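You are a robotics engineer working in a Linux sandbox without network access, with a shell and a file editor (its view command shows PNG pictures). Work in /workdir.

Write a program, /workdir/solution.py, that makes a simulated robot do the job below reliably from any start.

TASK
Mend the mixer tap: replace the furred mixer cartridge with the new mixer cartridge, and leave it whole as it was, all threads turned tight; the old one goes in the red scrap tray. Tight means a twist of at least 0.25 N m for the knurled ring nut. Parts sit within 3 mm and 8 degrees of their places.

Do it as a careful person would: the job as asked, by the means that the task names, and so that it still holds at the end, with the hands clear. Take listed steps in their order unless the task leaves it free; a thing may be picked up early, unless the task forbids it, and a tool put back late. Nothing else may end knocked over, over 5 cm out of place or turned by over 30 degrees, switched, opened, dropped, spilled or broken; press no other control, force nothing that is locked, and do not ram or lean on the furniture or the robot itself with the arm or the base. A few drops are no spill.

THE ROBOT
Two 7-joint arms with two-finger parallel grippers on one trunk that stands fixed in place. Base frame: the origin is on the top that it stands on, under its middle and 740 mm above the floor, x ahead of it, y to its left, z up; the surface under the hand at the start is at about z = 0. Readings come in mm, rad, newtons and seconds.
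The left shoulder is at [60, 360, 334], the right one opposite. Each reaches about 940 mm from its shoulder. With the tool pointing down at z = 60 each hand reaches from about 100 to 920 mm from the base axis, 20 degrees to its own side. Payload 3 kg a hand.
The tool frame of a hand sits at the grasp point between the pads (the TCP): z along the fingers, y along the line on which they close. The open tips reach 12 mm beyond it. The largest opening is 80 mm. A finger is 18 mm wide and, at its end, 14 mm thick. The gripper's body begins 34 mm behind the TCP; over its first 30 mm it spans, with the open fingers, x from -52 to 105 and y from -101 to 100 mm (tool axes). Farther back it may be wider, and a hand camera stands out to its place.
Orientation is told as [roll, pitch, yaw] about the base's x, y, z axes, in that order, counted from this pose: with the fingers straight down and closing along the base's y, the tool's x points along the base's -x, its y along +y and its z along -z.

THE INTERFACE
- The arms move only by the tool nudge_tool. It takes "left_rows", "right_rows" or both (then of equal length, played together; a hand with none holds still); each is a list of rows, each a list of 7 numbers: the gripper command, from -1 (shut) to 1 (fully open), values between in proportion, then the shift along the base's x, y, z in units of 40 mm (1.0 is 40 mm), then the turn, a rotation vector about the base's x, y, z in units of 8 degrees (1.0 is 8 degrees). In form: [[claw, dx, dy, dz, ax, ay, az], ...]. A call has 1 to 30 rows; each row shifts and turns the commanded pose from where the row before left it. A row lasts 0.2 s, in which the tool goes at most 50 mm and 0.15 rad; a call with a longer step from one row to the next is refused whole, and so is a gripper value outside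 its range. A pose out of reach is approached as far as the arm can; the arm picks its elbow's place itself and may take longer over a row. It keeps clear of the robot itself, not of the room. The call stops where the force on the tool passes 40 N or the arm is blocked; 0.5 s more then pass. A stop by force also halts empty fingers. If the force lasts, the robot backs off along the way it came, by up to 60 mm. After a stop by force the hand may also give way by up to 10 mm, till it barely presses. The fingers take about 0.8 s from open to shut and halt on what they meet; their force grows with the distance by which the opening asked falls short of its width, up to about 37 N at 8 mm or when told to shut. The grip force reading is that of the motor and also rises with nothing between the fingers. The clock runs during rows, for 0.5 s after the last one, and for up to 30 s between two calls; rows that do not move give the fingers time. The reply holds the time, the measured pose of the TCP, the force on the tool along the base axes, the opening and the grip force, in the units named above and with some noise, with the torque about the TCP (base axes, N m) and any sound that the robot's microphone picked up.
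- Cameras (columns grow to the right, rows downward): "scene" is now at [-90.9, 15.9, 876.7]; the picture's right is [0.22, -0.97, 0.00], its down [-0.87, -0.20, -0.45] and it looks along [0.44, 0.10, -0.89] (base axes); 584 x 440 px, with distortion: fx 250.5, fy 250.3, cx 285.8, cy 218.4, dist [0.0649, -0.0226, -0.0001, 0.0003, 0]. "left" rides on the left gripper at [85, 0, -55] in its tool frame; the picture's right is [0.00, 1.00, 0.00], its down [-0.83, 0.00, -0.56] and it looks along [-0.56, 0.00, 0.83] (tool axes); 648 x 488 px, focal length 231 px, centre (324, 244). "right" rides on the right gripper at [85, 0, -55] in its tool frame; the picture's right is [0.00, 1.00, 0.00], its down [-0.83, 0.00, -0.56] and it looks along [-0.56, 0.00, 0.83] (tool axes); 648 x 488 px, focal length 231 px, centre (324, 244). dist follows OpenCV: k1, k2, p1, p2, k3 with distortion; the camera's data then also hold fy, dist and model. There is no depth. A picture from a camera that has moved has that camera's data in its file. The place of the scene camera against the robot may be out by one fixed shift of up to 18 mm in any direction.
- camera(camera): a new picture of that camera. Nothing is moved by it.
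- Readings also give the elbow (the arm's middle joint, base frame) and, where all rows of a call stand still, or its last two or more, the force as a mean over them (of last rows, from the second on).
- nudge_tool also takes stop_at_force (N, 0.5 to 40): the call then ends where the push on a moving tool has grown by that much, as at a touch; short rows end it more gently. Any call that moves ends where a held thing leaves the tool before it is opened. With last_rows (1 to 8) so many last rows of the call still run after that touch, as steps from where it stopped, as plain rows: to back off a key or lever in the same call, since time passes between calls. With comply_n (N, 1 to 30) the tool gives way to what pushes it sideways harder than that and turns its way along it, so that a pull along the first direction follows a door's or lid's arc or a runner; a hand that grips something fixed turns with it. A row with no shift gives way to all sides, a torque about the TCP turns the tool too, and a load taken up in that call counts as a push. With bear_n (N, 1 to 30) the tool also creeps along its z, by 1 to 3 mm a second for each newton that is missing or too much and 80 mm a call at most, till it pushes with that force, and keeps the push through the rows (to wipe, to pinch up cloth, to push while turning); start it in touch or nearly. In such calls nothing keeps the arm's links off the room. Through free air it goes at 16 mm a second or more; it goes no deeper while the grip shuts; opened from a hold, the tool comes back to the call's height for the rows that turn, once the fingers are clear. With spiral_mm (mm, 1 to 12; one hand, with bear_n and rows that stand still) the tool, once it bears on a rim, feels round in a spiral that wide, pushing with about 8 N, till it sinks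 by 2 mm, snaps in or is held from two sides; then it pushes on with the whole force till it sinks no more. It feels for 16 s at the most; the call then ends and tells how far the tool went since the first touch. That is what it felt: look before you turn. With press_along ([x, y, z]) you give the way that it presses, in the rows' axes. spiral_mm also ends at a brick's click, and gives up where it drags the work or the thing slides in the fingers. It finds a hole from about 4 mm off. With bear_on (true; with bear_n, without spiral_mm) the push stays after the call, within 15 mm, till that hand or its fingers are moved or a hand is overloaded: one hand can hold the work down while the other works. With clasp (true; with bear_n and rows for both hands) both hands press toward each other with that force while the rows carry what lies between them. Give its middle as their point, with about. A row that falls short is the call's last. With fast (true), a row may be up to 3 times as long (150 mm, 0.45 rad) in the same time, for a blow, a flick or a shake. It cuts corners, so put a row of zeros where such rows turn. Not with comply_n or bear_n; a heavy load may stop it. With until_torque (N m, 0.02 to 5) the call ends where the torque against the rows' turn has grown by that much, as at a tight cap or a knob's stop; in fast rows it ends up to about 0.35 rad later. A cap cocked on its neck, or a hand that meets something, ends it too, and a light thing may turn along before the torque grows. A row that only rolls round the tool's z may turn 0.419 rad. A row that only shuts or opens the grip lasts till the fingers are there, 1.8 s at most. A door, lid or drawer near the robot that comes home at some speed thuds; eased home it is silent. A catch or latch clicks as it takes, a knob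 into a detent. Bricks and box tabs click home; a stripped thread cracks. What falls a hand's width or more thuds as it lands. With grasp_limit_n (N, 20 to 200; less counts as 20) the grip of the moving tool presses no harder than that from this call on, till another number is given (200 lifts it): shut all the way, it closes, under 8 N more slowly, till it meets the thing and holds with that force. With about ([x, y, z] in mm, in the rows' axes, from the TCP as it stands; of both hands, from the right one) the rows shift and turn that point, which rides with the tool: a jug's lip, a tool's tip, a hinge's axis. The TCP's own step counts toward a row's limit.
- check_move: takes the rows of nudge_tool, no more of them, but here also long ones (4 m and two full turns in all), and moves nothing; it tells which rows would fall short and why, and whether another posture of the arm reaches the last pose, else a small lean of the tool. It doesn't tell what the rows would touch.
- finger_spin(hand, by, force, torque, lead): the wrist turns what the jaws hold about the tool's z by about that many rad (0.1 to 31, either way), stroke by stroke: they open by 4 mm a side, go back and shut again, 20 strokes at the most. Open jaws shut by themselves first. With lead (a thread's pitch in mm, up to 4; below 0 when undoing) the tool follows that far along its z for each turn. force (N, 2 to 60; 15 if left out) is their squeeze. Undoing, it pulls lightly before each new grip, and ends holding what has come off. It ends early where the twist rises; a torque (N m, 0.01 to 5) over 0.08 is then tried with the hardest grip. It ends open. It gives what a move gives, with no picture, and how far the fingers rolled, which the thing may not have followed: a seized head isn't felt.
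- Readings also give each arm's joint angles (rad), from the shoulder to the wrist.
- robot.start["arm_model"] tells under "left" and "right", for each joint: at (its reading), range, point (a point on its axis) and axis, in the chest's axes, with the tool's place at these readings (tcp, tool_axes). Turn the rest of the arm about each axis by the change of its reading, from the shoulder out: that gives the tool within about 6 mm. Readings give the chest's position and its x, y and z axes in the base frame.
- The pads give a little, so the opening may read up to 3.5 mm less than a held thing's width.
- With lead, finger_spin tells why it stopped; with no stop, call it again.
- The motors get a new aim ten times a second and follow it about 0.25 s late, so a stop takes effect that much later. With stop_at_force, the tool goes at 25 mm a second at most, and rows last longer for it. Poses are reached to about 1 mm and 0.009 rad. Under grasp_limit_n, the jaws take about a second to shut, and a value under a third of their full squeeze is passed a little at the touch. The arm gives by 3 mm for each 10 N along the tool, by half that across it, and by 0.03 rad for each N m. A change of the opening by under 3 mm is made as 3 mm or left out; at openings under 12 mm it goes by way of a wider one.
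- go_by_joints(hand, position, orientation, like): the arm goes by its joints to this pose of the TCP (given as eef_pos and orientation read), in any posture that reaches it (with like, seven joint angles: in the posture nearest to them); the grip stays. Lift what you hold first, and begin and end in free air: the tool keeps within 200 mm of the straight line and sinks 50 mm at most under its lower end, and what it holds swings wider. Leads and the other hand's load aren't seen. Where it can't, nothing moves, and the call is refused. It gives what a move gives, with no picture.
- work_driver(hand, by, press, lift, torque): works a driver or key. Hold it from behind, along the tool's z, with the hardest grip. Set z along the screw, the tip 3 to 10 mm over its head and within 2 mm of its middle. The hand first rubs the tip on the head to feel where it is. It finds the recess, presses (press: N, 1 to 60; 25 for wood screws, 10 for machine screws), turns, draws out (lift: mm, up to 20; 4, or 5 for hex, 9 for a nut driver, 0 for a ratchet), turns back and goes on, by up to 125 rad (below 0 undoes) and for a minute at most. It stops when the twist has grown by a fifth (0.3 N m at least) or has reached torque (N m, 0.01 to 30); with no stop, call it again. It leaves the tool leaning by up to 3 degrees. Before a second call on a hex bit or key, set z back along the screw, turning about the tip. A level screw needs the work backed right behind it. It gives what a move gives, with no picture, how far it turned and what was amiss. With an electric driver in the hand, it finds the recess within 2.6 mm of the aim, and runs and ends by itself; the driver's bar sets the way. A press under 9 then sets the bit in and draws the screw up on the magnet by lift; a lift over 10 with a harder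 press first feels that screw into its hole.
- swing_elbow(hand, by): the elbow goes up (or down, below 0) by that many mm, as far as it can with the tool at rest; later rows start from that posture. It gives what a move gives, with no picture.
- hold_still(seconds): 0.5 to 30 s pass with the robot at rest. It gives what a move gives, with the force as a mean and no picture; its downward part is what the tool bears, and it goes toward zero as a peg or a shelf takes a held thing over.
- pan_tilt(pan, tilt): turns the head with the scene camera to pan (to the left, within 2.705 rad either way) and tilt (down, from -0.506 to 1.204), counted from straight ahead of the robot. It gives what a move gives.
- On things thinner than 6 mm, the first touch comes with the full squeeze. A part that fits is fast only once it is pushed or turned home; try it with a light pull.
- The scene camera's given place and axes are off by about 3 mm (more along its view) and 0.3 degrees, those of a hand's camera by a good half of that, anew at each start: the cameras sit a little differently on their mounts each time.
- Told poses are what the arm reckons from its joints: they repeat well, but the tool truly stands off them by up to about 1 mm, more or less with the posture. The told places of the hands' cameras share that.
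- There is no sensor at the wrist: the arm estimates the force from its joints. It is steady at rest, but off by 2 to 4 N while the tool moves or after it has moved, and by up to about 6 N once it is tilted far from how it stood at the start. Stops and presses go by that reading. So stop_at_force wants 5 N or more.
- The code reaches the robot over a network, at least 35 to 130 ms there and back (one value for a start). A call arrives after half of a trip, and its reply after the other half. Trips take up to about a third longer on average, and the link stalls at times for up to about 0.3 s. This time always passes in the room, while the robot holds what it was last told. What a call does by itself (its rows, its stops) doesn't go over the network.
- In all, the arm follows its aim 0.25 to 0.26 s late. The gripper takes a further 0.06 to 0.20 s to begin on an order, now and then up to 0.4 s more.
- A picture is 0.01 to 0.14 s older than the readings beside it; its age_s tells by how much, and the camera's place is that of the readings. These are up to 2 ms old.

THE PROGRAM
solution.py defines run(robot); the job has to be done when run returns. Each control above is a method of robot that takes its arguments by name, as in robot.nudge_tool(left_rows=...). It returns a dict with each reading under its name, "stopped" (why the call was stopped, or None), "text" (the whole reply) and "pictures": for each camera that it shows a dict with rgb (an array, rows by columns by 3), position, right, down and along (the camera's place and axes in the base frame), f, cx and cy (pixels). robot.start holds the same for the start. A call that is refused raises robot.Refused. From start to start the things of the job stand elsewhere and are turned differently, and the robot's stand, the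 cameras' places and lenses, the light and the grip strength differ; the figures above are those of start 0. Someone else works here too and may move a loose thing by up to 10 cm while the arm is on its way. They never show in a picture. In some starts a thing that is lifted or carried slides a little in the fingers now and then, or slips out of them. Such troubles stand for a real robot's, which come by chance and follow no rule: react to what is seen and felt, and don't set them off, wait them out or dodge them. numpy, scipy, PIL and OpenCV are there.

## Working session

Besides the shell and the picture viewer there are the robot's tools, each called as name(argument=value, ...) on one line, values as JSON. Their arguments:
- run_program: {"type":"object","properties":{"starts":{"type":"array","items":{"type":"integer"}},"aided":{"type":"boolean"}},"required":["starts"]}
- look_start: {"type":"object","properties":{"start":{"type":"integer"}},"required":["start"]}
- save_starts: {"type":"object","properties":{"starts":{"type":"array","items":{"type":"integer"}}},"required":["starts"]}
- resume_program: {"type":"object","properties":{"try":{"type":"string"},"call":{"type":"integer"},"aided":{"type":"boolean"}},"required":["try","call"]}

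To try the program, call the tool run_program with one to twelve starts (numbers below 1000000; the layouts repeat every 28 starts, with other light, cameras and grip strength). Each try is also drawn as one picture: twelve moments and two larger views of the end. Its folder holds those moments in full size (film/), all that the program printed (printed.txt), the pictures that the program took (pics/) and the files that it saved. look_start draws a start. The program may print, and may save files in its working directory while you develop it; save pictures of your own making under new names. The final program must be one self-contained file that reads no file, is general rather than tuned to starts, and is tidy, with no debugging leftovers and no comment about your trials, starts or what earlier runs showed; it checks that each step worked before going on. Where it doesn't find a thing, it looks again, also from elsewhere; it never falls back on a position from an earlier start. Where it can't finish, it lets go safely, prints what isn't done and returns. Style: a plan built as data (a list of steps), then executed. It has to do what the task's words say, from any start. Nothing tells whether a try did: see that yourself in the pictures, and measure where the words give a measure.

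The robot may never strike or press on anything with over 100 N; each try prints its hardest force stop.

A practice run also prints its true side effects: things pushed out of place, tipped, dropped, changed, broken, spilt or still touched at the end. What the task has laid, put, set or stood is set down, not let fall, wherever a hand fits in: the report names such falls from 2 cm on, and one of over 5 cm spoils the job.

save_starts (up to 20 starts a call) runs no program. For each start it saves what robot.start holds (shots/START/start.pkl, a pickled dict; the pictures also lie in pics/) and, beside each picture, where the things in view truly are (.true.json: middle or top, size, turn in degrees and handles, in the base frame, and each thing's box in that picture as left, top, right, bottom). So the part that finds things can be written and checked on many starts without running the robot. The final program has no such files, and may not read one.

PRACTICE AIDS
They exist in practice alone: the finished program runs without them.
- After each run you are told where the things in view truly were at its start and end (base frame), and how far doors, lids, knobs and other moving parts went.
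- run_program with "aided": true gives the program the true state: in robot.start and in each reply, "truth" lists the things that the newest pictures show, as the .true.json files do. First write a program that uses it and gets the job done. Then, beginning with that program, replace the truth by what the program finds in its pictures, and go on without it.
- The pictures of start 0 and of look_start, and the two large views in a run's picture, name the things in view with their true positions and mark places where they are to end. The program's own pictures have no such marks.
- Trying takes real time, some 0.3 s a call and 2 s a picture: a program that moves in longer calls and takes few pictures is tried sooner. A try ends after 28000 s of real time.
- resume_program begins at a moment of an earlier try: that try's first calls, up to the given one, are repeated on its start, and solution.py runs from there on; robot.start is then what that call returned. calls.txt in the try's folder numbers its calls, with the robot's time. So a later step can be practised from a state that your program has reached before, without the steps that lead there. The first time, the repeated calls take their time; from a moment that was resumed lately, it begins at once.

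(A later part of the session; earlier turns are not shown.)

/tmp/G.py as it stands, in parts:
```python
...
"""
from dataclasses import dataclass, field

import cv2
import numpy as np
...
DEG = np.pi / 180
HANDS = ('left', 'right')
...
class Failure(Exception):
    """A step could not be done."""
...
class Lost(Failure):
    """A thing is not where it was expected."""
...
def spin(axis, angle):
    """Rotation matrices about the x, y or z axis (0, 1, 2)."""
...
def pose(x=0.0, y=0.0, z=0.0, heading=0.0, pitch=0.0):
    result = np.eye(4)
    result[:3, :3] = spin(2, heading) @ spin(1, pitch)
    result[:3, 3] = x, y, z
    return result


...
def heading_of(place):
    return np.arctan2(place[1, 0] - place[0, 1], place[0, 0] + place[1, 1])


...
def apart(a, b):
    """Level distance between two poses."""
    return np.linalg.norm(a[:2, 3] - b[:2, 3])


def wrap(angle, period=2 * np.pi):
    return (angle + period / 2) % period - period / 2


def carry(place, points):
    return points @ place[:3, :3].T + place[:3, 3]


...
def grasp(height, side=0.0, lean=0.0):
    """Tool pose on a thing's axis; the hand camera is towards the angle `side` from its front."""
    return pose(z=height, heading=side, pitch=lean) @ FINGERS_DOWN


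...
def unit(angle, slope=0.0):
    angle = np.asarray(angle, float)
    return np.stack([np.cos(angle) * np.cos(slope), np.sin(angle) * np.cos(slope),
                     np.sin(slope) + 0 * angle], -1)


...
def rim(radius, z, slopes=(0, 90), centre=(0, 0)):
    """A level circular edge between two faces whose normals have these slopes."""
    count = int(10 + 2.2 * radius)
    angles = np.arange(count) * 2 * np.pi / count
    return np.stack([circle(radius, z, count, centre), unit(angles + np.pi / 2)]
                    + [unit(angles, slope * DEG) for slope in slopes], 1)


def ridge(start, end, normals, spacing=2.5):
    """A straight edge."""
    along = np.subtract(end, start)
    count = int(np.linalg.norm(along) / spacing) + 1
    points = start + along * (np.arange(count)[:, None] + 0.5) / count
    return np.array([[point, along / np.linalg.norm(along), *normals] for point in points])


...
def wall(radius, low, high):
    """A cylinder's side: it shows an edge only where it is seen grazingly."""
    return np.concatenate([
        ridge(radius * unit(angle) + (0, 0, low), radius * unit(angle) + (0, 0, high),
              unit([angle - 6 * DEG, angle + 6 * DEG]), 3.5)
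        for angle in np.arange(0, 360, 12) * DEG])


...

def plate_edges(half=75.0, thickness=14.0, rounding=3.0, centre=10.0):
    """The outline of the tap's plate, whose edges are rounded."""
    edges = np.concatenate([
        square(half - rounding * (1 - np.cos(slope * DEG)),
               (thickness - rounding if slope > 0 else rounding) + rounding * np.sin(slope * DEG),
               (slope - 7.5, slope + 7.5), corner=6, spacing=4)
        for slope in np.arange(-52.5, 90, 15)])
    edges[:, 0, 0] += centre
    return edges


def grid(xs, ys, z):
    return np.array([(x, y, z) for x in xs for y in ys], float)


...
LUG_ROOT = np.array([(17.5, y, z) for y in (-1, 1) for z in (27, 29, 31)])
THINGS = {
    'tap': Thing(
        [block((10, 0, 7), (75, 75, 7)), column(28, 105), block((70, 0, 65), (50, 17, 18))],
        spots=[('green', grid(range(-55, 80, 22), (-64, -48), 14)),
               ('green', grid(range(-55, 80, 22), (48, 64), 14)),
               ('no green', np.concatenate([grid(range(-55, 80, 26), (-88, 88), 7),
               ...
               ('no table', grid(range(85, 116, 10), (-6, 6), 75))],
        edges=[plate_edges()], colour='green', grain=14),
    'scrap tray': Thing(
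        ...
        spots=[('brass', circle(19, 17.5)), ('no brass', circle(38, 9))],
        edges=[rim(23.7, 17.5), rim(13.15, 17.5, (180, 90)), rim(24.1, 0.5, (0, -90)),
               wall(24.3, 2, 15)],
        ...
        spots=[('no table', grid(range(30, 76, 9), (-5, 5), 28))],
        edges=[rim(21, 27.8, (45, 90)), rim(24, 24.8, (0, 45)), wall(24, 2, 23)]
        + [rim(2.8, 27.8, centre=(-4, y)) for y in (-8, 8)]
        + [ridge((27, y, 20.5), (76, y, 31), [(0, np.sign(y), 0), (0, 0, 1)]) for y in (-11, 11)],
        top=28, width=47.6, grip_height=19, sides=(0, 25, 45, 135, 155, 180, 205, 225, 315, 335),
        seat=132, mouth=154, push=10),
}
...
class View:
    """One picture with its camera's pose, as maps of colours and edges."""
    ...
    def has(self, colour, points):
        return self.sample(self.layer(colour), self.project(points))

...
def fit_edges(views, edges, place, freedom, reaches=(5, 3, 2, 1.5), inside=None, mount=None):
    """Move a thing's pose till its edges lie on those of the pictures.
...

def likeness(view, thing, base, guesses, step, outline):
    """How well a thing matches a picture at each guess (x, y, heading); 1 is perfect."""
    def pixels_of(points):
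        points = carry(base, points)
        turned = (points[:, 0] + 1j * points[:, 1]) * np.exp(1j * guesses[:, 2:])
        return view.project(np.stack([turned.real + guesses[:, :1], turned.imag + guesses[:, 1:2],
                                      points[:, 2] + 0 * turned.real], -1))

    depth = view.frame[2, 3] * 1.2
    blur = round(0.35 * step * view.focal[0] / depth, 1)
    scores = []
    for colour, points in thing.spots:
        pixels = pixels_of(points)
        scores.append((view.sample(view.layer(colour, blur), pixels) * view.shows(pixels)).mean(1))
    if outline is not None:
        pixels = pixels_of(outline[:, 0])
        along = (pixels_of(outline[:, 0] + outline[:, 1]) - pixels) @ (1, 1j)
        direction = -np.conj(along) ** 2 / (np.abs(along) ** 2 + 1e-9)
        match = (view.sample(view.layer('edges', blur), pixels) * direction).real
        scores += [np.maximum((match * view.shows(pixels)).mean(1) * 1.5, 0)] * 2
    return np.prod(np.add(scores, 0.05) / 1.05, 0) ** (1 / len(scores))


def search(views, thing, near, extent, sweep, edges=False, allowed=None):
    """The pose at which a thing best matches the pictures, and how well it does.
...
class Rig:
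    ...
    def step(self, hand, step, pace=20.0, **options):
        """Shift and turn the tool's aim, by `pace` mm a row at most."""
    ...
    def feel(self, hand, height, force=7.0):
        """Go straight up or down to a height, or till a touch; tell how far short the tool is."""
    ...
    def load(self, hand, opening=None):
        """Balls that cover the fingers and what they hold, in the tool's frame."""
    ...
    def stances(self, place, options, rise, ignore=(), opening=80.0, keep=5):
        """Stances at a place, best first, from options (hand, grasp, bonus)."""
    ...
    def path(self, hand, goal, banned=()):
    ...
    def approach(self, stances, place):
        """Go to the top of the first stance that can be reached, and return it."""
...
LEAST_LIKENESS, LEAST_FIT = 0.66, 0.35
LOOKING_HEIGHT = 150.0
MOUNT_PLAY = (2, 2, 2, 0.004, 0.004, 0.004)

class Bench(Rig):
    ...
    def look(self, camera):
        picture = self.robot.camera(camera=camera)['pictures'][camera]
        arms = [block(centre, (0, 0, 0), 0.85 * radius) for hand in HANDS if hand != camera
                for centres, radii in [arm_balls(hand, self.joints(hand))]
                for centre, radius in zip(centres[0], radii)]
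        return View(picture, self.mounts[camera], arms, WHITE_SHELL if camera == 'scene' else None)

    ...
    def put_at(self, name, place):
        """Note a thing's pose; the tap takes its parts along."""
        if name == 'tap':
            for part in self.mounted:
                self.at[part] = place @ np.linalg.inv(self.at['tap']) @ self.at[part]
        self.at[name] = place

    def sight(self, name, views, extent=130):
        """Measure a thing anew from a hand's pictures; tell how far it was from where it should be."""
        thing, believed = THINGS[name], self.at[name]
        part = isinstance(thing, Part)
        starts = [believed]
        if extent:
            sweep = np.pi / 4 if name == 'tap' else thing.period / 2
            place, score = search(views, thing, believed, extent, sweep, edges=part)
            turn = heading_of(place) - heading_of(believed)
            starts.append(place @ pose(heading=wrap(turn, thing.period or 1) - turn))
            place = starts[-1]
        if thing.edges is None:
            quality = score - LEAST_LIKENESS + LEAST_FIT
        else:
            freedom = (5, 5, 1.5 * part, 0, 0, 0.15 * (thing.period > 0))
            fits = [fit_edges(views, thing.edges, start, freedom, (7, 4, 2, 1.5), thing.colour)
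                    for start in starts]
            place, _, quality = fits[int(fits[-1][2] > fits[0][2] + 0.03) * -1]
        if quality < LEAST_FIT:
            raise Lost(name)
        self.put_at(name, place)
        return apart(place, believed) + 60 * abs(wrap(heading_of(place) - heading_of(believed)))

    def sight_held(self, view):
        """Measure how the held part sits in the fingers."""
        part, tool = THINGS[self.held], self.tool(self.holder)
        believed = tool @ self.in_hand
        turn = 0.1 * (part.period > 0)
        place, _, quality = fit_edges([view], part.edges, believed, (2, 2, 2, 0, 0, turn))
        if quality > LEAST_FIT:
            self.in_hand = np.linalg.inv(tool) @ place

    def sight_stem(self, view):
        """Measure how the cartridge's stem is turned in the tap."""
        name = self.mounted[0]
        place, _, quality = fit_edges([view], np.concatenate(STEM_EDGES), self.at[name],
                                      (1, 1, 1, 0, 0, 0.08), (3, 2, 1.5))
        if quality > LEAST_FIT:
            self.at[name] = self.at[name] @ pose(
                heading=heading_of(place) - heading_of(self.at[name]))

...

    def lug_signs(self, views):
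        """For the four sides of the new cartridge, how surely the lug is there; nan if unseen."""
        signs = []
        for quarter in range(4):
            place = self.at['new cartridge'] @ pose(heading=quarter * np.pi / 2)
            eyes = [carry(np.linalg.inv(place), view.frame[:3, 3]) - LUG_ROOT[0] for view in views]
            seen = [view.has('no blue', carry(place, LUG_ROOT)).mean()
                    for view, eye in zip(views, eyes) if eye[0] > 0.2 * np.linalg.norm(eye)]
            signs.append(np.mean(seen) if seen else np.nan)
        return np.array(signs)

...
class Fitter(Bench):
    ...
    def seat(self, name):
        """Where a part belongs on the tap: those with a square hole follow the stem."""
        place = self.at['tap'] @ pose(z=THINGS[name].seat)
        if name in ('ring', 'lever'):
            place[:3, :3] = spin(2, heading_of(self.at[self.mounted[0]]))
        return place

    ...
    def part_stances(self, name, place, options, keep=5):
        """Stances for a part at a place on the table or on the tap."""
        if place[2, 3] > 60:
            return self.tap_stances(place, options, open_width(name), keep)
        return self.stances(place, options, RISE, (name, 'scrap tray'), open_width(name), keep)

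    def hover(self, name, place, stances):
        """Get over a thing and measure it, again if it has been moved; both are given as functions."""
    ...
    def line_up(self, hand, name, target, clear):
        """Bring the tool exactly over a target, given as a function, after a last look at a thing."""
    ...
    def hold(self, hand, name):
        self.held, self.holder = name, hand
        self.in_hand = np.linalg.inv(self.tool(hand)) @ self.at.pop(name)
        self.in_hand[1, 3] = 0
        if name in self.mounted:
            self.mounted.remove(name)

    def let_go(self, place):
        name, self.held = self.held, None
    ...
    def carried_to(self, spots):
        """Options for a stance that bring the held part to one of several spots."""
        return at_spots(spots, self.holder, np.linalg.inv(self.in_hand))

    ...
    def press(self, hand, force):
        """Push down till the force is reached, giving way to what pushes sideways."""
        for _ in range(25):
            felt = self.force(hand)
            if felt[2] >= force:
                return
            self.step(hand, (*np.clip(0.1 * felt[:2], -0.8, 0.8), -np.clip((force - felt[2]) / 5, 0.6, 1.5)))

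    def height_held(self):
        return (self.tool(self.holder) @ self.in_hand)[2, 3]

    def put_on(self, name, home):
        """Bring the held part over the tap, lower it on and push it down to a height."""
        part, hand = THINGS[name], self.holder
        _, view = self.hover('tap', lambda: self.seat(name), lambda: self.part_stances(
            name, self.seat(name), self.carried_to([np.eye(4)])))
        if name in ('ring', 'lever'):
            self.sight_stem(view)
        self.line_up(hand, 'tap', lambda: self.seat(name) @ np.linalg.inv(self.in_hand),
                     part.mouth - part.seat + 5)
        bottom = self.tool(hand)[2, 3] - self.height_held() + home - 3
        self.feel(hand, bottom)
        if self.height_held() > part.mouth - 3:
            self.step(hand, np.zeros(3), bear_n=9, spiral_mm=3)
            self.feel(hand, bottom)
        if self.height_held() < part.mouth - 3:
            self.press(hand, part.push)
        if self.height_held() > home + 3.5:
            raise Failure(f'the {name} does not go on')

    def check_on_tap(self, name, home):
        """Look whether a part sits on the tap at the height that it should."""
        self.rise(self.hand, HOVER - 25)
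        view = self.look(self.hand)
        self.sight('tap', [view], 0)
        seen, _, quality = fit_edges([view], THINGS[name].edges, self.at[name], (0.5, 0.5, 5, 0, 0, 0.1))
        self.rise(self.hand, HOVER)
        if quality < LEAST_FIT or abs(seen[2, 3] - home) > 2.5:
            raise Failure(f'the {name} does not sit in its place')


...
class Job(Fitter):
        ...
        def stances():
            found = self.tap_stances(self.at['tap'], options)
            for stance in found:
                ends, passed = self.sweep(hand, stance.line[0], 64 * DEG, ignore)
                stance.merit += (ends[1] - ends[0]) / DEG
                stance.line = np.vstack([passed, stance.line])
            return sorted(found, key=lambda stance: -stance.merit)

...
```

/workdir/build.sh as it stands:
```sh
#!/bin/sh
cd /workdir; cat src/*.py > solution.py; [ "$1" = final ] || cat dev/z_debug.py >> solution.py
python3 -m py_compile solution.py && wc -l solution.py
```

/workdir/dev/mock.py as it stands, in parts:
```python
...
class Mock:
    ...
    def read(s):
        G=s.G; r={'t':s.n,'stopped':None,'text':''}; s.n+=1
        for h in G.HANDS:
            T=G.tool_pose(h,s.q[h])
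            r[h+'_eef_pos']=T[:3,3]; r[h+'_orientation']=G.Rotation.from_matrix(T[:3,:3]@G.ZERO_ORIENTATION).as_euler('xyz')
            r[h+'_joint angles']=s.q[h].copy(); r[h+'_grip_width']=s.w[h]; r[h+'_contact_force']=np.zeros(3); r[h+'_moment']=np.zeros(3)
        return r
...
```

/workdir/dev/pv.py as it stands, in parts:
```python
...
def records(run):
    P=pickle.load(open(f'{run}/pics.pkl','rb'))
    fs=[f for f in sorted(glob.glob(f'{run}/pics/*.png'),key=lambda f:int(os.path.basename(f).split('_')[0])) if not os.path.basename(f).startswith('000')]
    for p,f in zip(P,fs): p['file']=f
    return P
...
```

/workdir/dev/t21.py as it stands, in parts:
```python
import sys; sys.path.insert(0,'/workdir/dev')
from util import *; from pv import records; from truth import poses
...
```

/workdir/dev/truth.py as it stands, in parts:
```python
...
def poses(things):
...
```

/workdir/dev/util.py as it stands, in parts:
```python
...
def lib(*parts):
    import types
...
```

```bash
cd /workdir && awk '/tighten the ring/{p=1} /put the shroud/{p=0} p' runs/023_start12/log.txt | grep -v "PIC\|search\|  fit" | tail -22 | sed 's/nudge r //; s/o\[[^]]*\]//' | tr -s ' ' | cut -c1-170; grep -c until_torque runs/023_start12/log.txt runs/023_start9/log.txt;  awk '/tighten the ring/{p=1} /put the shroud/{p=0} p' runs/023_start12/log.txt | grep "PIC" | cut -c1-200
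```

```text
#342 g66 d[1.95 0. 0.36] r[ 0.04 0.05 -0.17] n1 -> t616.3 p[168.9 128.9 123.1] F[ 0.8 0.2 -2.4] M-0.1 w66.2 
#343 g66 d[-0.21 -0.12 -0.36] r[ 0.04 0.05 -0.06] n1 -> t617.1 p[168.5 128.6 122. ] F[ 0.3 0.1 -2.4] M-0.06 w66.2 
#344 g0 d[0. 0. 0.] r[0. 0. 0.] n1 -> t618.6 p[169. 129.3 122.5] F[ 0.6 2.9 -2.3] M-0.04 w48.2 
#345 hold_ r -> t619.6 p[169. 129.3 122.5] F[ 0.3 2.4 -2.1] M-0.04 w48.2 
#346 g0 d[ 0. 0. -0.47] r[ 0. 0. -112.] n14 until_torque=0.3 -> t623.1 p[169.9 129.1 122. ] F[ 1. 2.4 -1.5] M-0.16 w48.2 
#347 g66 d[0. 0. 0.] r[0. 0. 0.] n1 -> t624.0 p[168.8 129. 122.1] F[ 0.2 1.7 -1.7] M-0.18 w66.2 
#348 g66 d[-0.15 -0.18 0.24] r[ -0.17 -0.07 112.13] n14 -> t627.4 p[169.1 128.6 122.4] F[ 0.9 2.3 -1.8] M-0.16 w66.2 
#349 g66 d[-0.33 0.06 0.06] r[ 0. 0. -0.1] n1 -> t628.2 p[168.8 128.6 122.6] F[ 1. 2.5 -1.9] M-0.17 w66.2 
#350 g0 d[0. 0. 0.] r[0. 0. 0.] n1 -> t629.8 p[169.2 128.9 122.6] F[ 3.4 2.2 -2.2] M-0.05 w48.2 
#351 hold_ r -> t630.9 p[169.2 128.9 122.6] F[ 3.3 2.2 -2.4] M-0.15 w48.2 
#352 g0 d[ 0. 0. -0.47] r[ 0. 0. -112.] n14 until_torque=0.3 -> t632.0 p[169.3 129. 122.6] F[-1.1 0.5 -1.5] M-0.15 w48.2 STOP stopped in row 3 (right hand): the torque gr
#353 g0 d[ 0. 0. -0.] r[ 0. 0. -1.2] n1 -> t632.8 p[169.3 129. 122.6] F[-0.1 0.3 -1.2] M0.14 w48.2 
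#354 g0 d[ 0. 0. -0.] r[ 0. 0. -1.2] n1 -> t633.5 p[169.3 129. 122.6] F[ 0.2 1.9 -1.7] M0.13 w48.2 
#355 g0 d[ 0. 0. -0.] r[ 0. 0. -1.2] n1 -> t634.3 p[169.3 129. 122.5] F[ 0.1 2.5 -1.8] M0.12 w48.2 
#356 g0 d[ 0. 0. -0.] r[ 0. 0. -1.2] n1 -> t635.0 p[169.3 129.1 122.5] F[ 0.3 1.4 -2.1] M0.16 w48.2 
#357 g0 d[ 0. 0. -0.] r[ 0. 0. -1.2] n1 -> t635.8 p[169.3 129.1 122.5] F[ 1.1 0.2 -1.8] M0.11 w48.2 
#358 g0 d[ 0. 0. -0.] r[ 0. 0. -1.2] n1 -> t636.6 p[169.3 129.1 122.5] F[ 0.4 0. -0.9] M0.32 w48.4 
#359 g66 d[0. 0. 0.] r[0. 0. 0.] n1 -> t637.5 p[169.3 129.1 122.5] F[ 0.7 -0.3 -1.9] M-0.08 w66.2 
>> check_on_tap nut
#360 g66 d[ 0. 0. 67.5] r[0. 0. 0.] n4 -> t638.9 p[169. 128.7 189.9] F[ 1.4 0.5 -3.5] M-0.18 w66.2 
 sight [169.0 128.0 0.0 h-178.3 t0.0] moved 1.2 ERR tap: -0.5 -1.0 0.0 -0.3 tilt 0 0.1s
#362 g66 d[ 0. 0. 25.1] r[0. 0. 0.] n2 -> t640.1 p[168.7 129.5 215.1] F[-0.4 0.6 -5.1] M-0.23 w66.2 
runs/023_start12/log.txt:11
runs/023_start9/log.txt:11
#254 PIC right tap(169,130,0,h-178,t0) new c(169,130,75,h-178,t0) lever(302,190,0,h-238,t0) nut(169,130,103,h-106,t0) shrou(480,-251,0,h-269,t0) scrap(280,-104,0,h-183,t0) grey (268,321,0,h-165,t0) le
#256 PIC right tap(169,130,0,h-178,t0) new c(169,130,75,h-178,t0) lever(302,190,0,h-238,t0) nut(169,130,103,h-106,t0) shrou(480,-251,0,h-269,t0) scrap(280,-104,0,h-183,t0) grey (268,321,0,h-165,t0) le
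#290 PIC right tap(169,130,0,h-178,t0) new c(169,130,75,h-179,t0) lever(302,190,0,h-238,t0) nut(169,130,102,h-195,t0) shrou(480,-251,0,h-269,t0) scrap(280,-104,0,h-183,t0) grey (268,321,0,h-165,t0) le
#292 PIC right tap(169,130,0,h-178,t0) new c(169,130,75,h-179,t0) lever(302,190,0,h-238,t0) nut(169,130,102,h-195,t0) shrou(480,-251,0,h-269,t0) scrap(280,-104,0,h-183,t0) grey (268,321,0,h-165,t0) le
#329 PIC right tap(169,129,0,h-178,t0) new c(169,130,75,h-179,t0) lever(302,190,0,h-238,t0) nut(169,129,100,h77,t0) shrou(480,-251,0,h-269,t0) scrap(280,-104,0,h-183,t0) grey (268,321,0,h-165,t0) leaf
#331 PIC right tap(169,129,0,h-178,t0) new c(169,130,75,h-179,t0) lever(302,190,0,h-238,t0) nut(169,129,100,h77,t0) shrou(480,-251,0,h-269,t0) scrap(280,-104,0,h-183,t0) grey (268,321,0,h-165,t0) leaf
#361 PIC right tap(169,129,0,h-178,t0) new c(169,129,75,h-179,t0) lever(302,190,0,h-238,t0) nut(170,129,99,h-166,t0) shrou(480,-251,0,h-269,t0) scrap(280,-104,0,h-183,t0) grey (268,321,0,h-165,t0) lea
```

```bash
cd /workdir && python3 - <<'E'
import pickle
P=pickle.load(open('runs/023_start12/pics.pkl','rb'))
for p in P:
    for t in p['truth']:
        if p['n'] in (361,): print({k:v for k,v in t.items() if k!='box'})
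E
S=5 H=48 python3 dev/pv.py runs/023_start12 nut 361 331 236 225
```

```text
{'name': 'mixer tap', 'centre': [142.0, 128.0, 53.0], 'size': [150.0, 185.0, 105.0], 'yaw': -88.0, 'tilt': 0, 'foot_top_z': [0.0, 105.0]}
{'name': 'new mixer cartridge', 'centre': [168.0, 129.0, 114.0], 'size': [35.0, 38.0, 79.0], 'yaw': -89.0, 'tilt': 0, 'foot_top_z': [75.0, 154.0]}
{'name': 'tap lever', 'centre': [287.0, 214.0, 18.0], 'size': [48.0, 104.0, 36.0], 'yaw': -148.0, 'tilt': 0, 'foot_top_z': [0.0, 36.0]}
{'name': 'knurled ring nut', 'centre': [170.0, 129.0, 108.0], 'size': [49.0, 49.0, 18.0], 'yaw': -76.0, 'tilt': 0, 'foot_top_z': [99.0, 116.0]}
{'name': 'chrome shroud', 'centre': [480.0, -251.0, 16.0], 'size': [55.0, 55.0, 31.0], 'yaw': -179.0, 'tilt': 0, 'foot_top_z': [0.0, 31.0]}
{'name': 'red scrap tray', 'top': [280.0, -104.0, 4.0], 'size': [118.0, 118.0], 'yaw': -93.0}
{'name': 'grey spares tray', 'centre': [268.0, 321.0, 6.0], 'size': [110.0, 110.0, 12.0], 'yaw': -75.0, 'tilt': 0, 'foot_top_z': [0.0, 12.0]}
{'name': 'red scrap tray', 'centre': [280.0, -104.0, 15.0], 'size': [130.0, 130.0, 30.0], 'yaw': -93.0, 'tilt': 0, 'foot_top_z': [0.0, 30.0]}
{'name': 'leaflet', 'centre': [477.0, 88.0, 133.0], 'size': [420.0, 193.0, 265.0], 'yaw': -85.0, 'tilt': 0, 'foot_top_z': [0.0, 265.0]}
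```

View /workdir/m0.png

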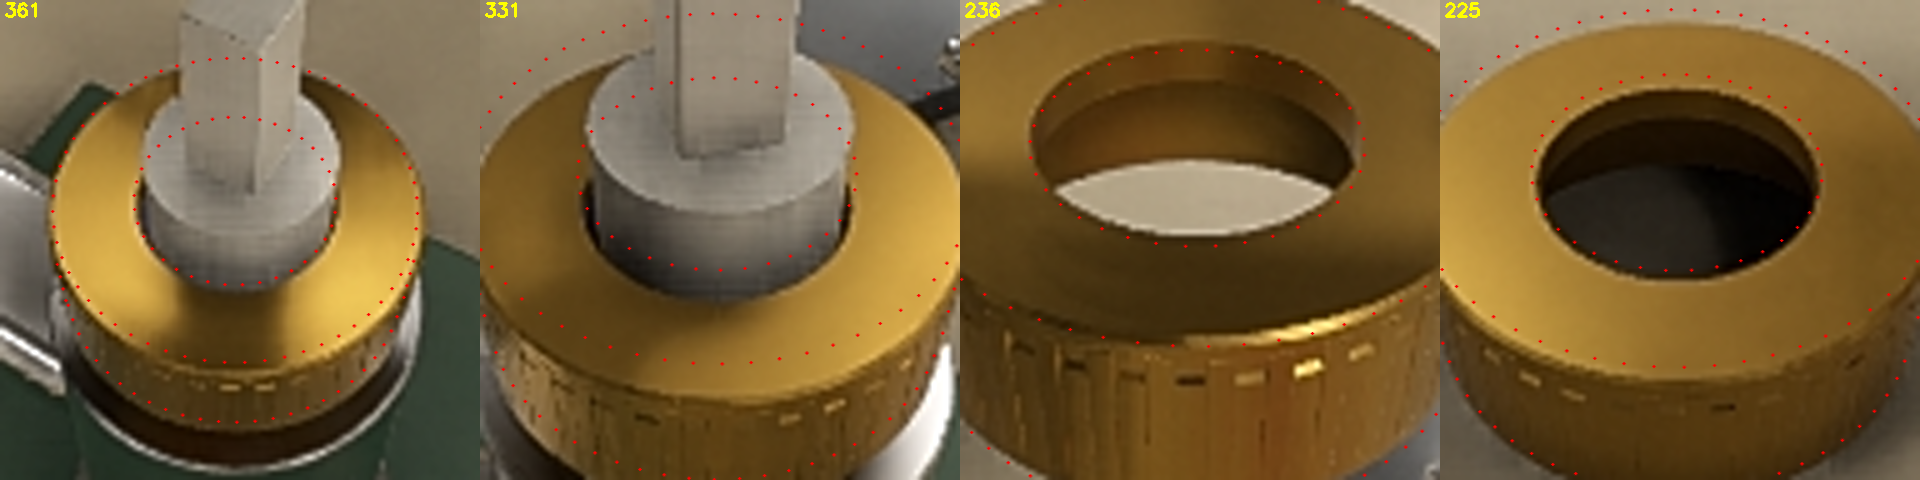

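```bash
cd /workdir && cat > dev/ed.py <<'E'
import glob
def sub(f,a,b):
    f=glob.glob(f'/workdir/src/{f}*.py')[0] if '/' not in f else f
    s=open(f).read(); assert s.count(a)==1,(f,a,s.count(a)); open(f,'w').write(s.replace(a,b))
def between(f,a,b,new):
    f=glob.glob(f'/workdir/src/{f}*.py')[0] if '/' not in f else f
    s=open(f).read(); assert s.count(a)==1,(f,a,s.count(a)); i=s.index(a); j=s.index(b,i+1) if b else len(s); open(f,'w').write(s[:i]+new+s[j:])
E
python3 - <<'E'
import sys; sys.path.insert(0,'/workdir/dev')
from ed import *
between('b1','def plate_edges','def grid','''def slab(centre, half, rounding, spacing=4.0):
    """The outline of a level slab whose upper and lower edges are rounded."""
    edges, core = [], np.subtract(half, rounding)
    for slope in np.arange(-82.5, 90, 15) * DEG:
        for angle in np.arange(4) * np.pi / 2:
            middle = centre + core * (unit(angle) + (0, 0, np.sign(slope))) + rounding * unit(angle, slope)
            reach = (core - 2) * unit(angle + np.pi / 2)
            normals = [unit(angle, slope + side * 7.5 * DEG) for side in (-1, 1)]
            edges.append(ridge(middle - reach, middle + reach, normals, spacing))
    return np.concatenate(edges)


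def handle_edges():
    edges = slab((43, 0, 17.8), (40, 10.9, 3.4), 1.8, 2.5) @ spin(1, -10 * DEG).T
    return edges[edges[:, 0, 0] > 25]


''')
sub('b1','edges=[plate_edges()]','edges=[slab((10, 0, 7), (75, 75, 7), 3)]')
sub('b1','''edges=[rim(21, 27.8, (45, 90)), rim(24, 24.8, (0, 45)), wall(24, 2, 23)]
        + [rim(2.8, 27.8, centre=(-4, y)) for y in (-8, 8)]
        + [ridge((27, y, 20.5), (76, y, 31), [(0, np.sign(y), 0), (0, 0, 1)]) for y in (-11, 11)],''',
'''edges=[rim(21, 27.8, (45, 90)), rim(24, 24.8, (0, 45)), wall(24, 2, 23), handle_edges(),
               rim(23.8, 0.3, (0, -90))] + [rim(2.8, 27.8, centre=(-4, y)) for y in (-8, 8)],''')
sub('b1','rim(23.7, 17.5)','rim(23.9, 17.5)')
sub('b1',"seat=132, mouth=154","seat=132, mouth=154")
sub('b2','''def likeness(''','''def best_fit(views, edges, starts, freedom, reaches=(5, 3, 2, 1.5), inside=None):
    """Fit from several starting poses, the first being the likeliest; return pose and quality."""
    fits = [fit_edges(views, edges, start, freedom, reaches, inside) for start in starts]
    return max(enumerate(fits), key=lambda item: item[1][2] + 0.03 * (item[0] == 0))[1][::2]


def likeness(''')
between('d','    def sight(self','    def sight_stem','''    def sight(self, name, views, extent=130):
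        """Measure a thing anew from a hand's pictures; tell how far it was from where it should be."""
        thing, believed = THINGS[name], self.at[name]
        part = isinstance(thing, Part)
        starts = [believed]
        if extent:
            sweep = np.pi / 4 if name == 'tap' else thing.period / 2
            place, score = search(views, thing, believed, extent, sweep, edges=part)
            turn = heading_of(place) - heading_of(believed)
            starts.append(place @ pose(heading=wrap(turn, thing.period or 1e-6) - turn))
        if thing.edges is None:
            place, quality = starts[-1], score - LEAST_LIKENESS + LEAST_FIT
        else:
            if name == 'lever':
                starts += [starts[-1] @ pose(heading=turn * DEG) for turn in (-4, 4)]
            freedom = (5, 5, 0, 0, 0, 0.15 * (thing.period > 0))
            place, quality = best_fit(views, thing.edges, starts, freedom, (7, 4, 2, 1.5), thing.colour)
        if quality < LEAST_FIT:
            raise Lost(name)
        self.put_at(name, place)
        return max(apart(place, believed), 30 * abs(wrap(heading_of(place) - heading_of(believed))))

    def sight_held(self, view):
        """Measure how the held part sits in the fingers."""
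        part, tool = THINGS[self.held], self.tool(self.holder)
        turns = (0, -4, 4) if self.held == 'lever' else (0,)
        place, quality = best_fit(
            [view], part.edges, [tool @ self.in_hand @ pose(heading=turn * DEG) for turn in turns],
            (2, 2, 2, 0, 0, 0.1 * (self.held == 'lever')))
        if quality > LEAST_FIT:
            self.in_hand = np.linalg.inv(tool) @ place

''')
between('d','    def lug_signs',None,'''    def view_from(self, place, worth):
        """Take a picture of a place with a hand's camera, from a point of which `worth` thinks well."""
        options = []
        for azimuth, (out, up), aside, lean in product(
                np.arange(12) * 30 * DEG, ((100, 190), (160, 180)), (0, -40, 40), (0, -25, 25)):
            eye, hold = out * unit(azimuth) + (0, 0, up), grasp(0, azimuth + aside * DEG, lean * DEG)
            hold[:3, 3] = eye - hold[:3, :3] @ CAMERA
            aim = hold[:3, :3] @ CAMERA_AXIS @ ((0, 0, 30) - eye) / np.linalg.norm(eye - (0, 0, 30))
            if aim > 0.88 and hold[2, 3] > 110 and (bonus := worth(eye)) > 0:
                options += [(hand, hold, bonus + 100 * (aim - 1) - abs(lean) / 2) for hand in HANDS]
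        return self.look(self.approach(self.stances(place, options, 10), place).hand)

    def find_lug(self):
        """Look at the new cartridge from several sides, and turn its pose so the lug is in front."""
        name, views, signs = 'new cartridge', [], np.full(4, np.nan)
        sides = [pose(heading=quarter * np.pi / 2) for quarter in range(4)]

        def faces(side, eye, least):
            ray = carry(np.linalg.inv(side), eye) - LUG_ROOT.mean(0)
            return ray[0] > least * np.linalg.norm(ray)

        for _ in range(5):
            unsure = [side for side, sign in zip(sides, signs) if not sign < 0.25]
            views.append(self.view_from(
                self.at[name], lambda eye: 30 * sum(faces(side, eye, 0.28) for side in unsure)))
            if self.sight(name, views[-1:]) > 10:
                del views[:-1]
            for k, place in enumerate(self.at[name] @ sides):
                seen = [view.has('no blue', carry(place, LUG_ROOT)).mean() for view in views
                        if faces(place, view.frame[:3, 3], 0.2)]
                signs[k] = np.mean(seen) if seen else np.nan
            blank = signs < 0.25
            if np.sum(signs > 0.65) == 1 or blank.sum() == 3:
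                self.at[name] = self.at[name] @ sides[np.argmax(np.nan_to_num(signs, nan=0.5))]
                return
        raise Failure('the lug of the new cartridge is not to be seen')
''')
sub('d',"LOOKING_HEIGHT = 150.0\n","CAMERA, CAMERA_AXIS = np.array([85.0, 0, -55]), np.array([-0.56, 0, 0.83])  # in the tool's frame\n")
sub('a',"from dataclasses import dataclass, field\n","from dataclasses import dataclass\nfrom itertools import product\n")
sub('e','''        self.in_hand[1, 3] = 0
''','''        self.in_hand[1, 3] = 0
        if 'cartridge' in name:  # the fingers square the stem up
            self.in_hand = self.in_hand @ pose(heading=wrap(
                np.arctan2(self.in_hand[1, 1], self.in_hand[1, 0]), np.pi / 2))
''')
between('e','    def put_on','    def check_on_tap','''    def wriggle(self, hand):
        """Turn a part that rests on a rim to and fro, till it sinks."""
        self.press(hand, 7)
        resting = self.height_held()
        for turn in [2] * 4 + [-4] * 2 + [-2] * 4 + [4] * 2:
            self.step(hand, (0, 0, 0, 0, 0, turn * DEG))
            if self.height_held() < resting - 0.8:
                return

    def spiral(self, hand):
        """Let a part that rests on a rim feel round for the way in."""
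        self.step(hand, np.zeros(3), bear_n=9, spiral_mm=3)

    def put_on(self, name, home):
        """Bring the held part over the tap, lower it on and push it down to a height."""
        part, hand = THINGS[name], self.holder
        _, view = self.hover('tap', lambda: self.seat(name), lambda: self.part_stances(
            name, self.seat(name), self.carried_to([np.eye(4)])))
        if name in ('ring', 'lever'):
            self.sight_stem(view)
        self.line_up(hand, 'tap', lambda: self.seat(name) @ np.linalg.inv(self.in_hand),
                     part.mouth - part.seat + 5)
        bottom = self.tool(hand)[2, 3] - self.height_held() + home - 3
        self.feel(hand, bottom)
        for coax in (self.wriggle, self.spiral, self.wriggle):
            if self.height_held() > home + 4:
                coax(hand)
                self.feel(hand, bottom)
        if self.height_held() < home + 6:
            self.press(hand, part.push)
        if self.height_held() > home + 3:
            raise Failure(f'the {name} does not go on')

''')
sub('e',"(0.5, 0.5, 5, 0, 0, 0.1)","(0, 0, 5, 0, 0, 0.1)")
sub('e',"abs(seen[2, 3] - home) > 2.5","abs(seen[2, 3] - home) > 3")
E
cat > dev/t22.py <<'E'
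import sys; sys.path.insert(0,'/workdir/dev')
from util import *; from pv import records; from truth import poses
G=lib(); DEG=G.DEG
# snapping check
for side in (0,90,180,270):
  for lean in (0,20):
    ih=np.linalg.inv(G.grasp(67,side*DEG,lean*DEG))@G.pose(heading=5*DEG)
    ih=ih@G.pose(heading=G.wrap(np.arctan2(ih[1,1],ih[1,0]),np.pi/2))
    print(np.abs(ih-np.linalg.inv(G.grasp(67,side*DEG,lean*DEG))).max().round(4),end=' ')
print()
for run in ['023_start9','023_start12','023_start20']:
    for p in records('runs/'+run)[1::4]:
        if p['cam']=='scene' or np.allclose(p['mount'],np.eye(4)): continue
        t=poses(p['truth']); v=G.View(load(p['file']),p['mount'])
        if 'tap' in t and G.apart(p['tool'],p['at']['tap'])<10:
            r=G.fit_edges([v],G.THINGS['tap'].edges,p['at']['tap'],(5,5,0,0,0,.15),(7,4,2,1.5),'green'); print('tap',(r[0][:2,3]-t['tap'][:2]).round(1),round(r[2],2),end=' | ')
for p in records('runs/023_start12')[-4:-1]:
    t=poses(p['truth'])['lever']; v=G.View(load(p['file']),p['mount']); pl=p['tool']@p['in_hand'] if p['held'] else p['at']['lever']
    r=G.best_fit([v],G.THINGS['lever'].edges,[pl@G.pose(heading=a*DEG) for a in (0,-4,4)],(2,2,2,0,0,.1)); print('lever',G.wrap(G.heading_of(r[0])-t[3])/DEG,r[1])
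E
python3 dev/t22.py; ./build.sh
```

```text
0.0 0.0 0.0 0.0 0.0 0.0 0.0 0.0 
tap [-0.   0.9] 0.72 | tap [-0.3  0.3] 0.71 | tap [-0.3  0.5] 0.76 | tap [-0.3  0.2] 0.87 | tap [0.1 0.4] 0.84 | tap [ 0.1 -0.3] 0.74 | tap [ 0.  -0.2] 0.74 | tap [-0.1 -0.6] 0.75 | tap [-0.1 -0.3] 0.73 | tap [-0.2 -0.5] 0.67 | tap [-0.1 -0.7] 0.76 | tap [ 0.  -0.7] 0.73 | tap [-0.2 -0.3] 0.79 | tap [-1.1 -0.7] 0.7 | tap [-0.8 -0.2] 0.73 | tap [-0.5 -0.6] 0.68 | tap [-0.7 -0.7] 0.66 | tap [ 1.9 -1. ] 0.73 | tap [ 1.3 -0.7] 0.74 | tap [ 1.4 -0.7] 0.72 | tap [1.4 0.2] 0.72 | tap [ 1.7 -0.1] 0.9 | lever -0.029659141762307637 0.7738175741751204
lever 0.3142023422505639 0.8345172244454939
lever 0.269357633507523 0.8534367104910423
1651 solution.py
```

run_program(starts=[0,20,1,2,4,17,3,11], aided=true)

```text
start 0: the program ran to its end; ended at 426 s after 230 calls; force stops 0; side effects: none; picture: runs/024_start0/film.png
truly, at the start (base frame, mm): mixer tap middle [133.0, 153.0, 53.0], turned -75.0 degrees; tap lever middle [133.0, 153.0, 150.0], turned -75.0 degrees; chrome shroud middle [160.0, 160.0, 109.0], turned -75.0 degrees; red scrap tray top [223.0, -54.0, 4.0], turned -92.0 degrees; leaflet middle [451.0, 178.0, 133.0], turned -85.0 degrees; red scrap tray middle [223.0, -54.0, 15.0], turned -92.0 degrees; grey spares tray middle [211.0, 414.0, 6.0], turned -89.0 degrees
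truly, at the end (base frame, mm): mixer tap middle [134.0, 153.0, 53.0], turned -75.0 degrees; new mixer cartridge middle [210.0, 414.0, 44.0], turned -89.0 degrees; tap lever middle [257.0, 285.0, 18.0], turned -121.0 degrees; knurled ring nut middle [299.0, 130.0, 9.0], turned 163.0 degrees; furred mixer cartridge middle [217.0, -48.0, 44.0], turned -143.0 degrees; red scrap tray top [223.0, -54.0, 4.0], turned -92.0 degrees; grey spares tray middle [211.0, 414.0, 6.0], turned -89.0 degrees; leaflet middle [451.0, 178.0, 133.0], turned -85.0 degrees
Could not put the new cartridge in: something is in the way over the new cartridge.

start 20: the program ran to its end; ended at 716 s after 372 calls; force stops 0; side effects: none; picture: runs/024_start20/film.png
truly, at the start (base frame, mm): mixer tap middle [200.0, 135.0, 53.0], turned -97.0 degrees; new mixer cartridge middle [268.0, 361.0, 44.0], turned -59.0 degrees; tap lever middle [200.0, 135.0, 150.0], turned -97.0 degrees; chrome shroud middle [228.0, 131.0, 109.0], turned -97.0 degrees; red scrap tray top [234.0, -51.0, 4.0], turned -84.0 degrees; leaflet middle [464.0, 125.0, 133.0], turned -89.0 degrees; grey spares tray middle [270.0, 362.0, 6.0], turned -59.0 degrees
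truly, at the end (base frame, mm): mixer tap middle [201.0, 134.0, 53.0], turned -98.0 degrees; new mixer cartridge middle [227.0, 130.0, 114.0], turned -97.0 degrees; stop ring middle [399.0, -169.0, 5.0], turned 150.0 degrees; tap lever middle [513.0, -233.0, 18.0], turned 31.0 degrees; knurled ring nut middle [228.0, 130.0, 108.0], turned -40.0 degrees; chrome shroud middle [639.0, -169.0, 16.0], turned 180.0 degrees; furred mixer cartridge middle [241.0, -57.0, 44.0], turned -128.0 degrees; red scrap tray top [234.0, -51.0, 4.0], turned -84.0 degrees; purple face cloth middle [347.0, -333.0, 18.0], its own corners [[353.0, -324.0, 3.0], [462.0, -279.0, 3.0], [301.0, -405.0, 3.0], [203.0, -289.0, 4.0]], 34% lying open; leaflet middle [464.0, 125.0, 133.0], turned -89.0 degrees; red scrap tray middle [234.0, -51.0, 15.0], turned -84.0 degrees
Could not put the shroud on: the shroud is not to be seen.

start 1: the program ran to its end; ended at 399 s after 205 calls; force stops 0; side effects: none; picture: runs/024_start1/film.png
truly, at the start (base frame, mm): mixer tap middle [94.0, 178.0, 53.0], turned -118.0 degrees; new mixer cartridge middle [219.0, 407.0, 44.0], turned -80.0 degrees; tap lever middle [94.0, 179.0, 150.0], turned -118.0 degrees; chrome shroud middle [119.0, 166.0, 109.0], turned -118.0 degrees; red scrap tray top [226.0, -54.0, 4.0], turned -87.0 degrees; leaflet middle [458.0, 183.0, 133.0], turned -80.0 degrees
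truly, at the end (base frame, mm): mixer tap middle [95.0, 178.0, 53.0], turned -118.0 degrees; new mixer cartridge middle [219.0, 407.0, 44.0], turned -80.0 degrees; stop ring middle [260.0, 270.0, 5.0], turned 150.0 degrees; tap lever middle [294.0, 153.0, 18.0], turned 150.0 degrees; chrome shroud middle [400.0, -130.0, 16.0], turned -120.0 degrees; furred mixer cartridge middle [235.0, -57.0, 44.0], turned 137.0 degrees; red scrap tray top [226.0, -53.0, 4.0], turned -87.0 degrees; grey spares tray middle [221.0, 407.0, 6.0], turned -80.0 degrees; leaflet middle [458.0, 183.0, 133.0], turned -80.0 degrees; red scrap tray middle [226.0, -53.0, 15.0], turned -87.0 degrees
Could not put the new cartridge in: no arm can get there.

start 2: the program ran to its end; ended at 489 s after 265 calls; force stops 0; side effects: none; picture: runs/024_start2/film.png
truly, at the start (base frame, mm): mixer tap middle [107.0, 174.0, 53.0], turned -79.0 degrees; new mixer cartridge middle [217.0, 409.0, 44.0], turned -92.0 degrees; tap lever middle [107.0, 174.0, 150.0], turned -79.0 degrees; chrome shroud middle [134.0, 179.0, 109.0], turned -79.0 degrees; red scrap tray top [300.0, -32.0, 4.0], turned -107.0 degrees; leaflet middle [462.0, 284.0, 133.0], turned -96.0 degrees; grey spares tray middle [219.0, 409.0, 6.0], turned -92.0 degrees; red scrap tray middle [300.0, -32.0, 15.0], turned -107.0 degrees
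truly, at the end (base frame, mm): mixer tap middle [107.0, 174.0, 53.0], turned -79.0 degrees; new mixer cartridge middle [132.0, 179.0, 115.0], turned -79.0 degrees; stop ring middle [480.0, -10.0, 5.0], turned -90.0 degrees; tap lever middle [261.0, 263.0, 18.0], turned 1.0 degrees; knurled ring nut middle [564.0, -71.0, 13.0], turned -48.0 degrees; chrome shroud middle [440.0, -130.0, 16.0], turned -90.0 degrees; furred mixer cartridge middle [291.0, -38.0, 44.0], turned -105.0 degrees; red scrap tray top [300.0, -32.0, 4.0], turned -107.0 degrees; red scrap tray middle [300.0, -32.0, 15.0], turned -107.0 degrees; leaflet middle [462.0, 284.0, 133.0], turned -96.0 degrees; purple face cloth middle [347.0, -333.0, 18.0], its own corners [[353.0, -324.0, 3.0], [462.0, -279.0, 3.0], [301.0, -405.0, 3.0], [203.0, -289.0, 4.0]], 34% lying open
Could not put the ring nut on: the nut has left the fingers.

start 4: the program ran to its end; ended at 740 s after 386 calls; force stops 1, the hardest at 40 N; side effects: mixer shroud is still touched; picture: runs/024_start4/film.png
truly, at the start (base frame, mm): mixer tap middle [136.0, -93.0, 53.0], turned 42.0 degrees; new mixer cartridge middle [-119.0, -174.0, 44.0], turned 48.0 degrees; tap lever middle [136.0, -93.0, 150.0], turned 42.0 degrees; chrome shroud middle [117.0, -73.0, 109.0], turned 42.0 degrees; red scrap tray top [232.0, 88.0, 4.0], turned 20.0 degrees
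truly, at the end (base frame, mm): mixer tap middle [133.0, -90.0, 53.0], turned 41.0 degrees; new mixer cartridge middle [116.0, -71.0, 114.0], turned 41.0 degrees; stop ring middle [421.0, 70.0, 5.0], turned 120.0 degrees; tap lever middle [360.0, -58.0, 18.0], turned -2.0 degrees; knurled ring nut middle [115.0, -69.0, 108.0], turned 102.0 degrees; chrome shroud middle [380.0, 189.0, 126.0], turned 150.0 degrees; furred mixer cartridge middle [224.0, 90.0, 44.0], turned -120.0 degrees; red scrap tray middle [232.0, 88.0, 15.0], turned 20.0 degrees; purple face cloth middle [343.0, 410.0, 18.0], its own corners [[333.0, 408.0, 3.0], [224.0, 453.0, 3.0], [427.0, 428.0, 3.0], [414.0, 277.0, 4.0]], 34% lying open
Could not put the shroud on: no arm can get there.

start 17: the program ran to its end; ended at 147 s after 84 calls; force stops 0; side effects: mixer shroud is still touched; picture: runs/024_start17/film.png
truly, at the start (base frame, mm): mixer tap middle [418.0, -81.0, 53.0], turned 86.0 degrees; new mixer cartridge middle [406.0, -246.0, 44.0], turned 104.0 degrees; tap lever middle [418.0, -81.0, 150.0], turned 86.0 degrees; chrome shroud middle [390.0, -79.0, 109.0], turned 86.0 degrees; red scrap tray top [429.0, 203.0, 4.0], turned 90.0 degrees; grey spares tray middle [404.0, -246.0, 6.0], turned 104.0 degrees; red scrap tray middle [429.0, 203.0, 15.0], turned 90.0 degrees
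truly, at the end (base frame, mm): mixer tap middle [418.0, -81.0, 53.0], turned 86.0 degrees; new mixer cartridge middle [406.0, -246.0, 44.0], turned 104.0 degrees; stop ring middle [539.0, -230.0, 5.0], turned 9.0 degrees; tap lever middle [588.0, 29.0, 18.0], turned 89.0 degrees; knurled ring nut middle [390.0, -79.0, 108.0], turned 86.0 degrees; chrome shroud middle [620.0, -110.0, 16.0], turned 60.0 degrees; furred mixer cartridge middle [392.0, -79.0, 115.0], turned 86.0 degrees; red scrap tray top [429.0, 203.0, 4.0], turned 90.0 degrees; grey spares tray middle [404.0, -246.0, 6.0], turned 104.0 degrees; red scrap tray middle [429.0, 203.0, 15.0], turned 90.0 degrees; leaflet middle [181.0, -70.0, 133.0], turned 93.0 degrees
Could not take the shroud off: the shroud does not come to stand where it should.

start 3: the program ran to its end; ended at 71 s after 39 calls; force stops 0; side effects: none; picture: runs/024_start3/film.png
truly, at the start (base frame, mm): mixer tap middle [83.0, 189.0, 53.0], turned -81.0 degrees; new mixer cartridge middle [251.0, 359.0, 44.0], turned -97.0 degrees; tap lever middle [83.0, 189.0, 150.0], turned -81.0 degrees; chrome shroud middle [110.0, 193.0, 109.0], turned -81.0 degrees; red scrap tray top [219.0, -38.0, 4.0], turned -102.0 degrees; leaflet middle [483.0, 152.0, 133.0], turned -77.0 degrees; grey spares tray middle [253.0, 359.0, 6.0], turned -97.0 degrees
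truly, at the end (base frame, mm): mixer tap middle [83.0, 189.0, 53.0], turned -81.0 degrees; new mixer cartridge middle [251.0, 359.0, 44.0], turned -96.0 degrees; stop ring middle [110.0, 193.0, 132.0], turned -81.0 degrees; tap lever middle [408.0, 453.0, 19.0], turned -141.0 degrees; knurled ring nut middle [110.0, 193.0, 108.0], turned -81.0 degrees; chrome shroud middle [110.0, 193.0, 109.0], turned -81.0 degrees; furred mixer cartridge middle [109.0, 193.0, 115.0], turned -81.0 degrees; red scrap tray top [219.0, -38.0, 4.0], turned -102.0 degrees; grey spares tray middle [253.0, 359.0, 6.0], turned -97.0 degrees; leaflet middle [483.0, 152.0, 133.0], turned -77.0 degrees; red scrap tray middle [219.0, -38.0, 15.0], turned -102.0 degrees
Could not take the lever off: the lever has left the fingers.

start 11: the program ran to its end; ended at 952 s after 509 calls; force stops 0; side effects: none; picture: runs/024_start11/film.png
truly, at the start (base frame, mm): mixer tap middle [188.0, -117.0, 53.0], turned 26.0 degrees; new mixer cartridge middle [-111.0, -175.0, 44.0], turned 45.0 degrees; tap lever middle [189.0, -118.0, 150.0], turned 26.0 degrees; chrome shroud middle [176.0, -93.0, 109.0], turned 26.0 degrees; red scrap tray top [233.0, 126.0, 4.0], turned 57.0 degrees
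truly, at the end (base frame, mm): mixer tap middle [188.0, -116.0, 53.0], turned 26.0 degrees; tap lever middle [189.0, -117.0, 150.0], turned 25.0 degrees; chrome shroud middle [176.0, -91.0, 109.0], turned 26.0 degrees; furred mixer cartridge middle [246.0, 81.0, 44.0], turned 57.0 degrees; red scrap tray top [233.0, 126.0, 4.0], turned 57.0 degrees
```

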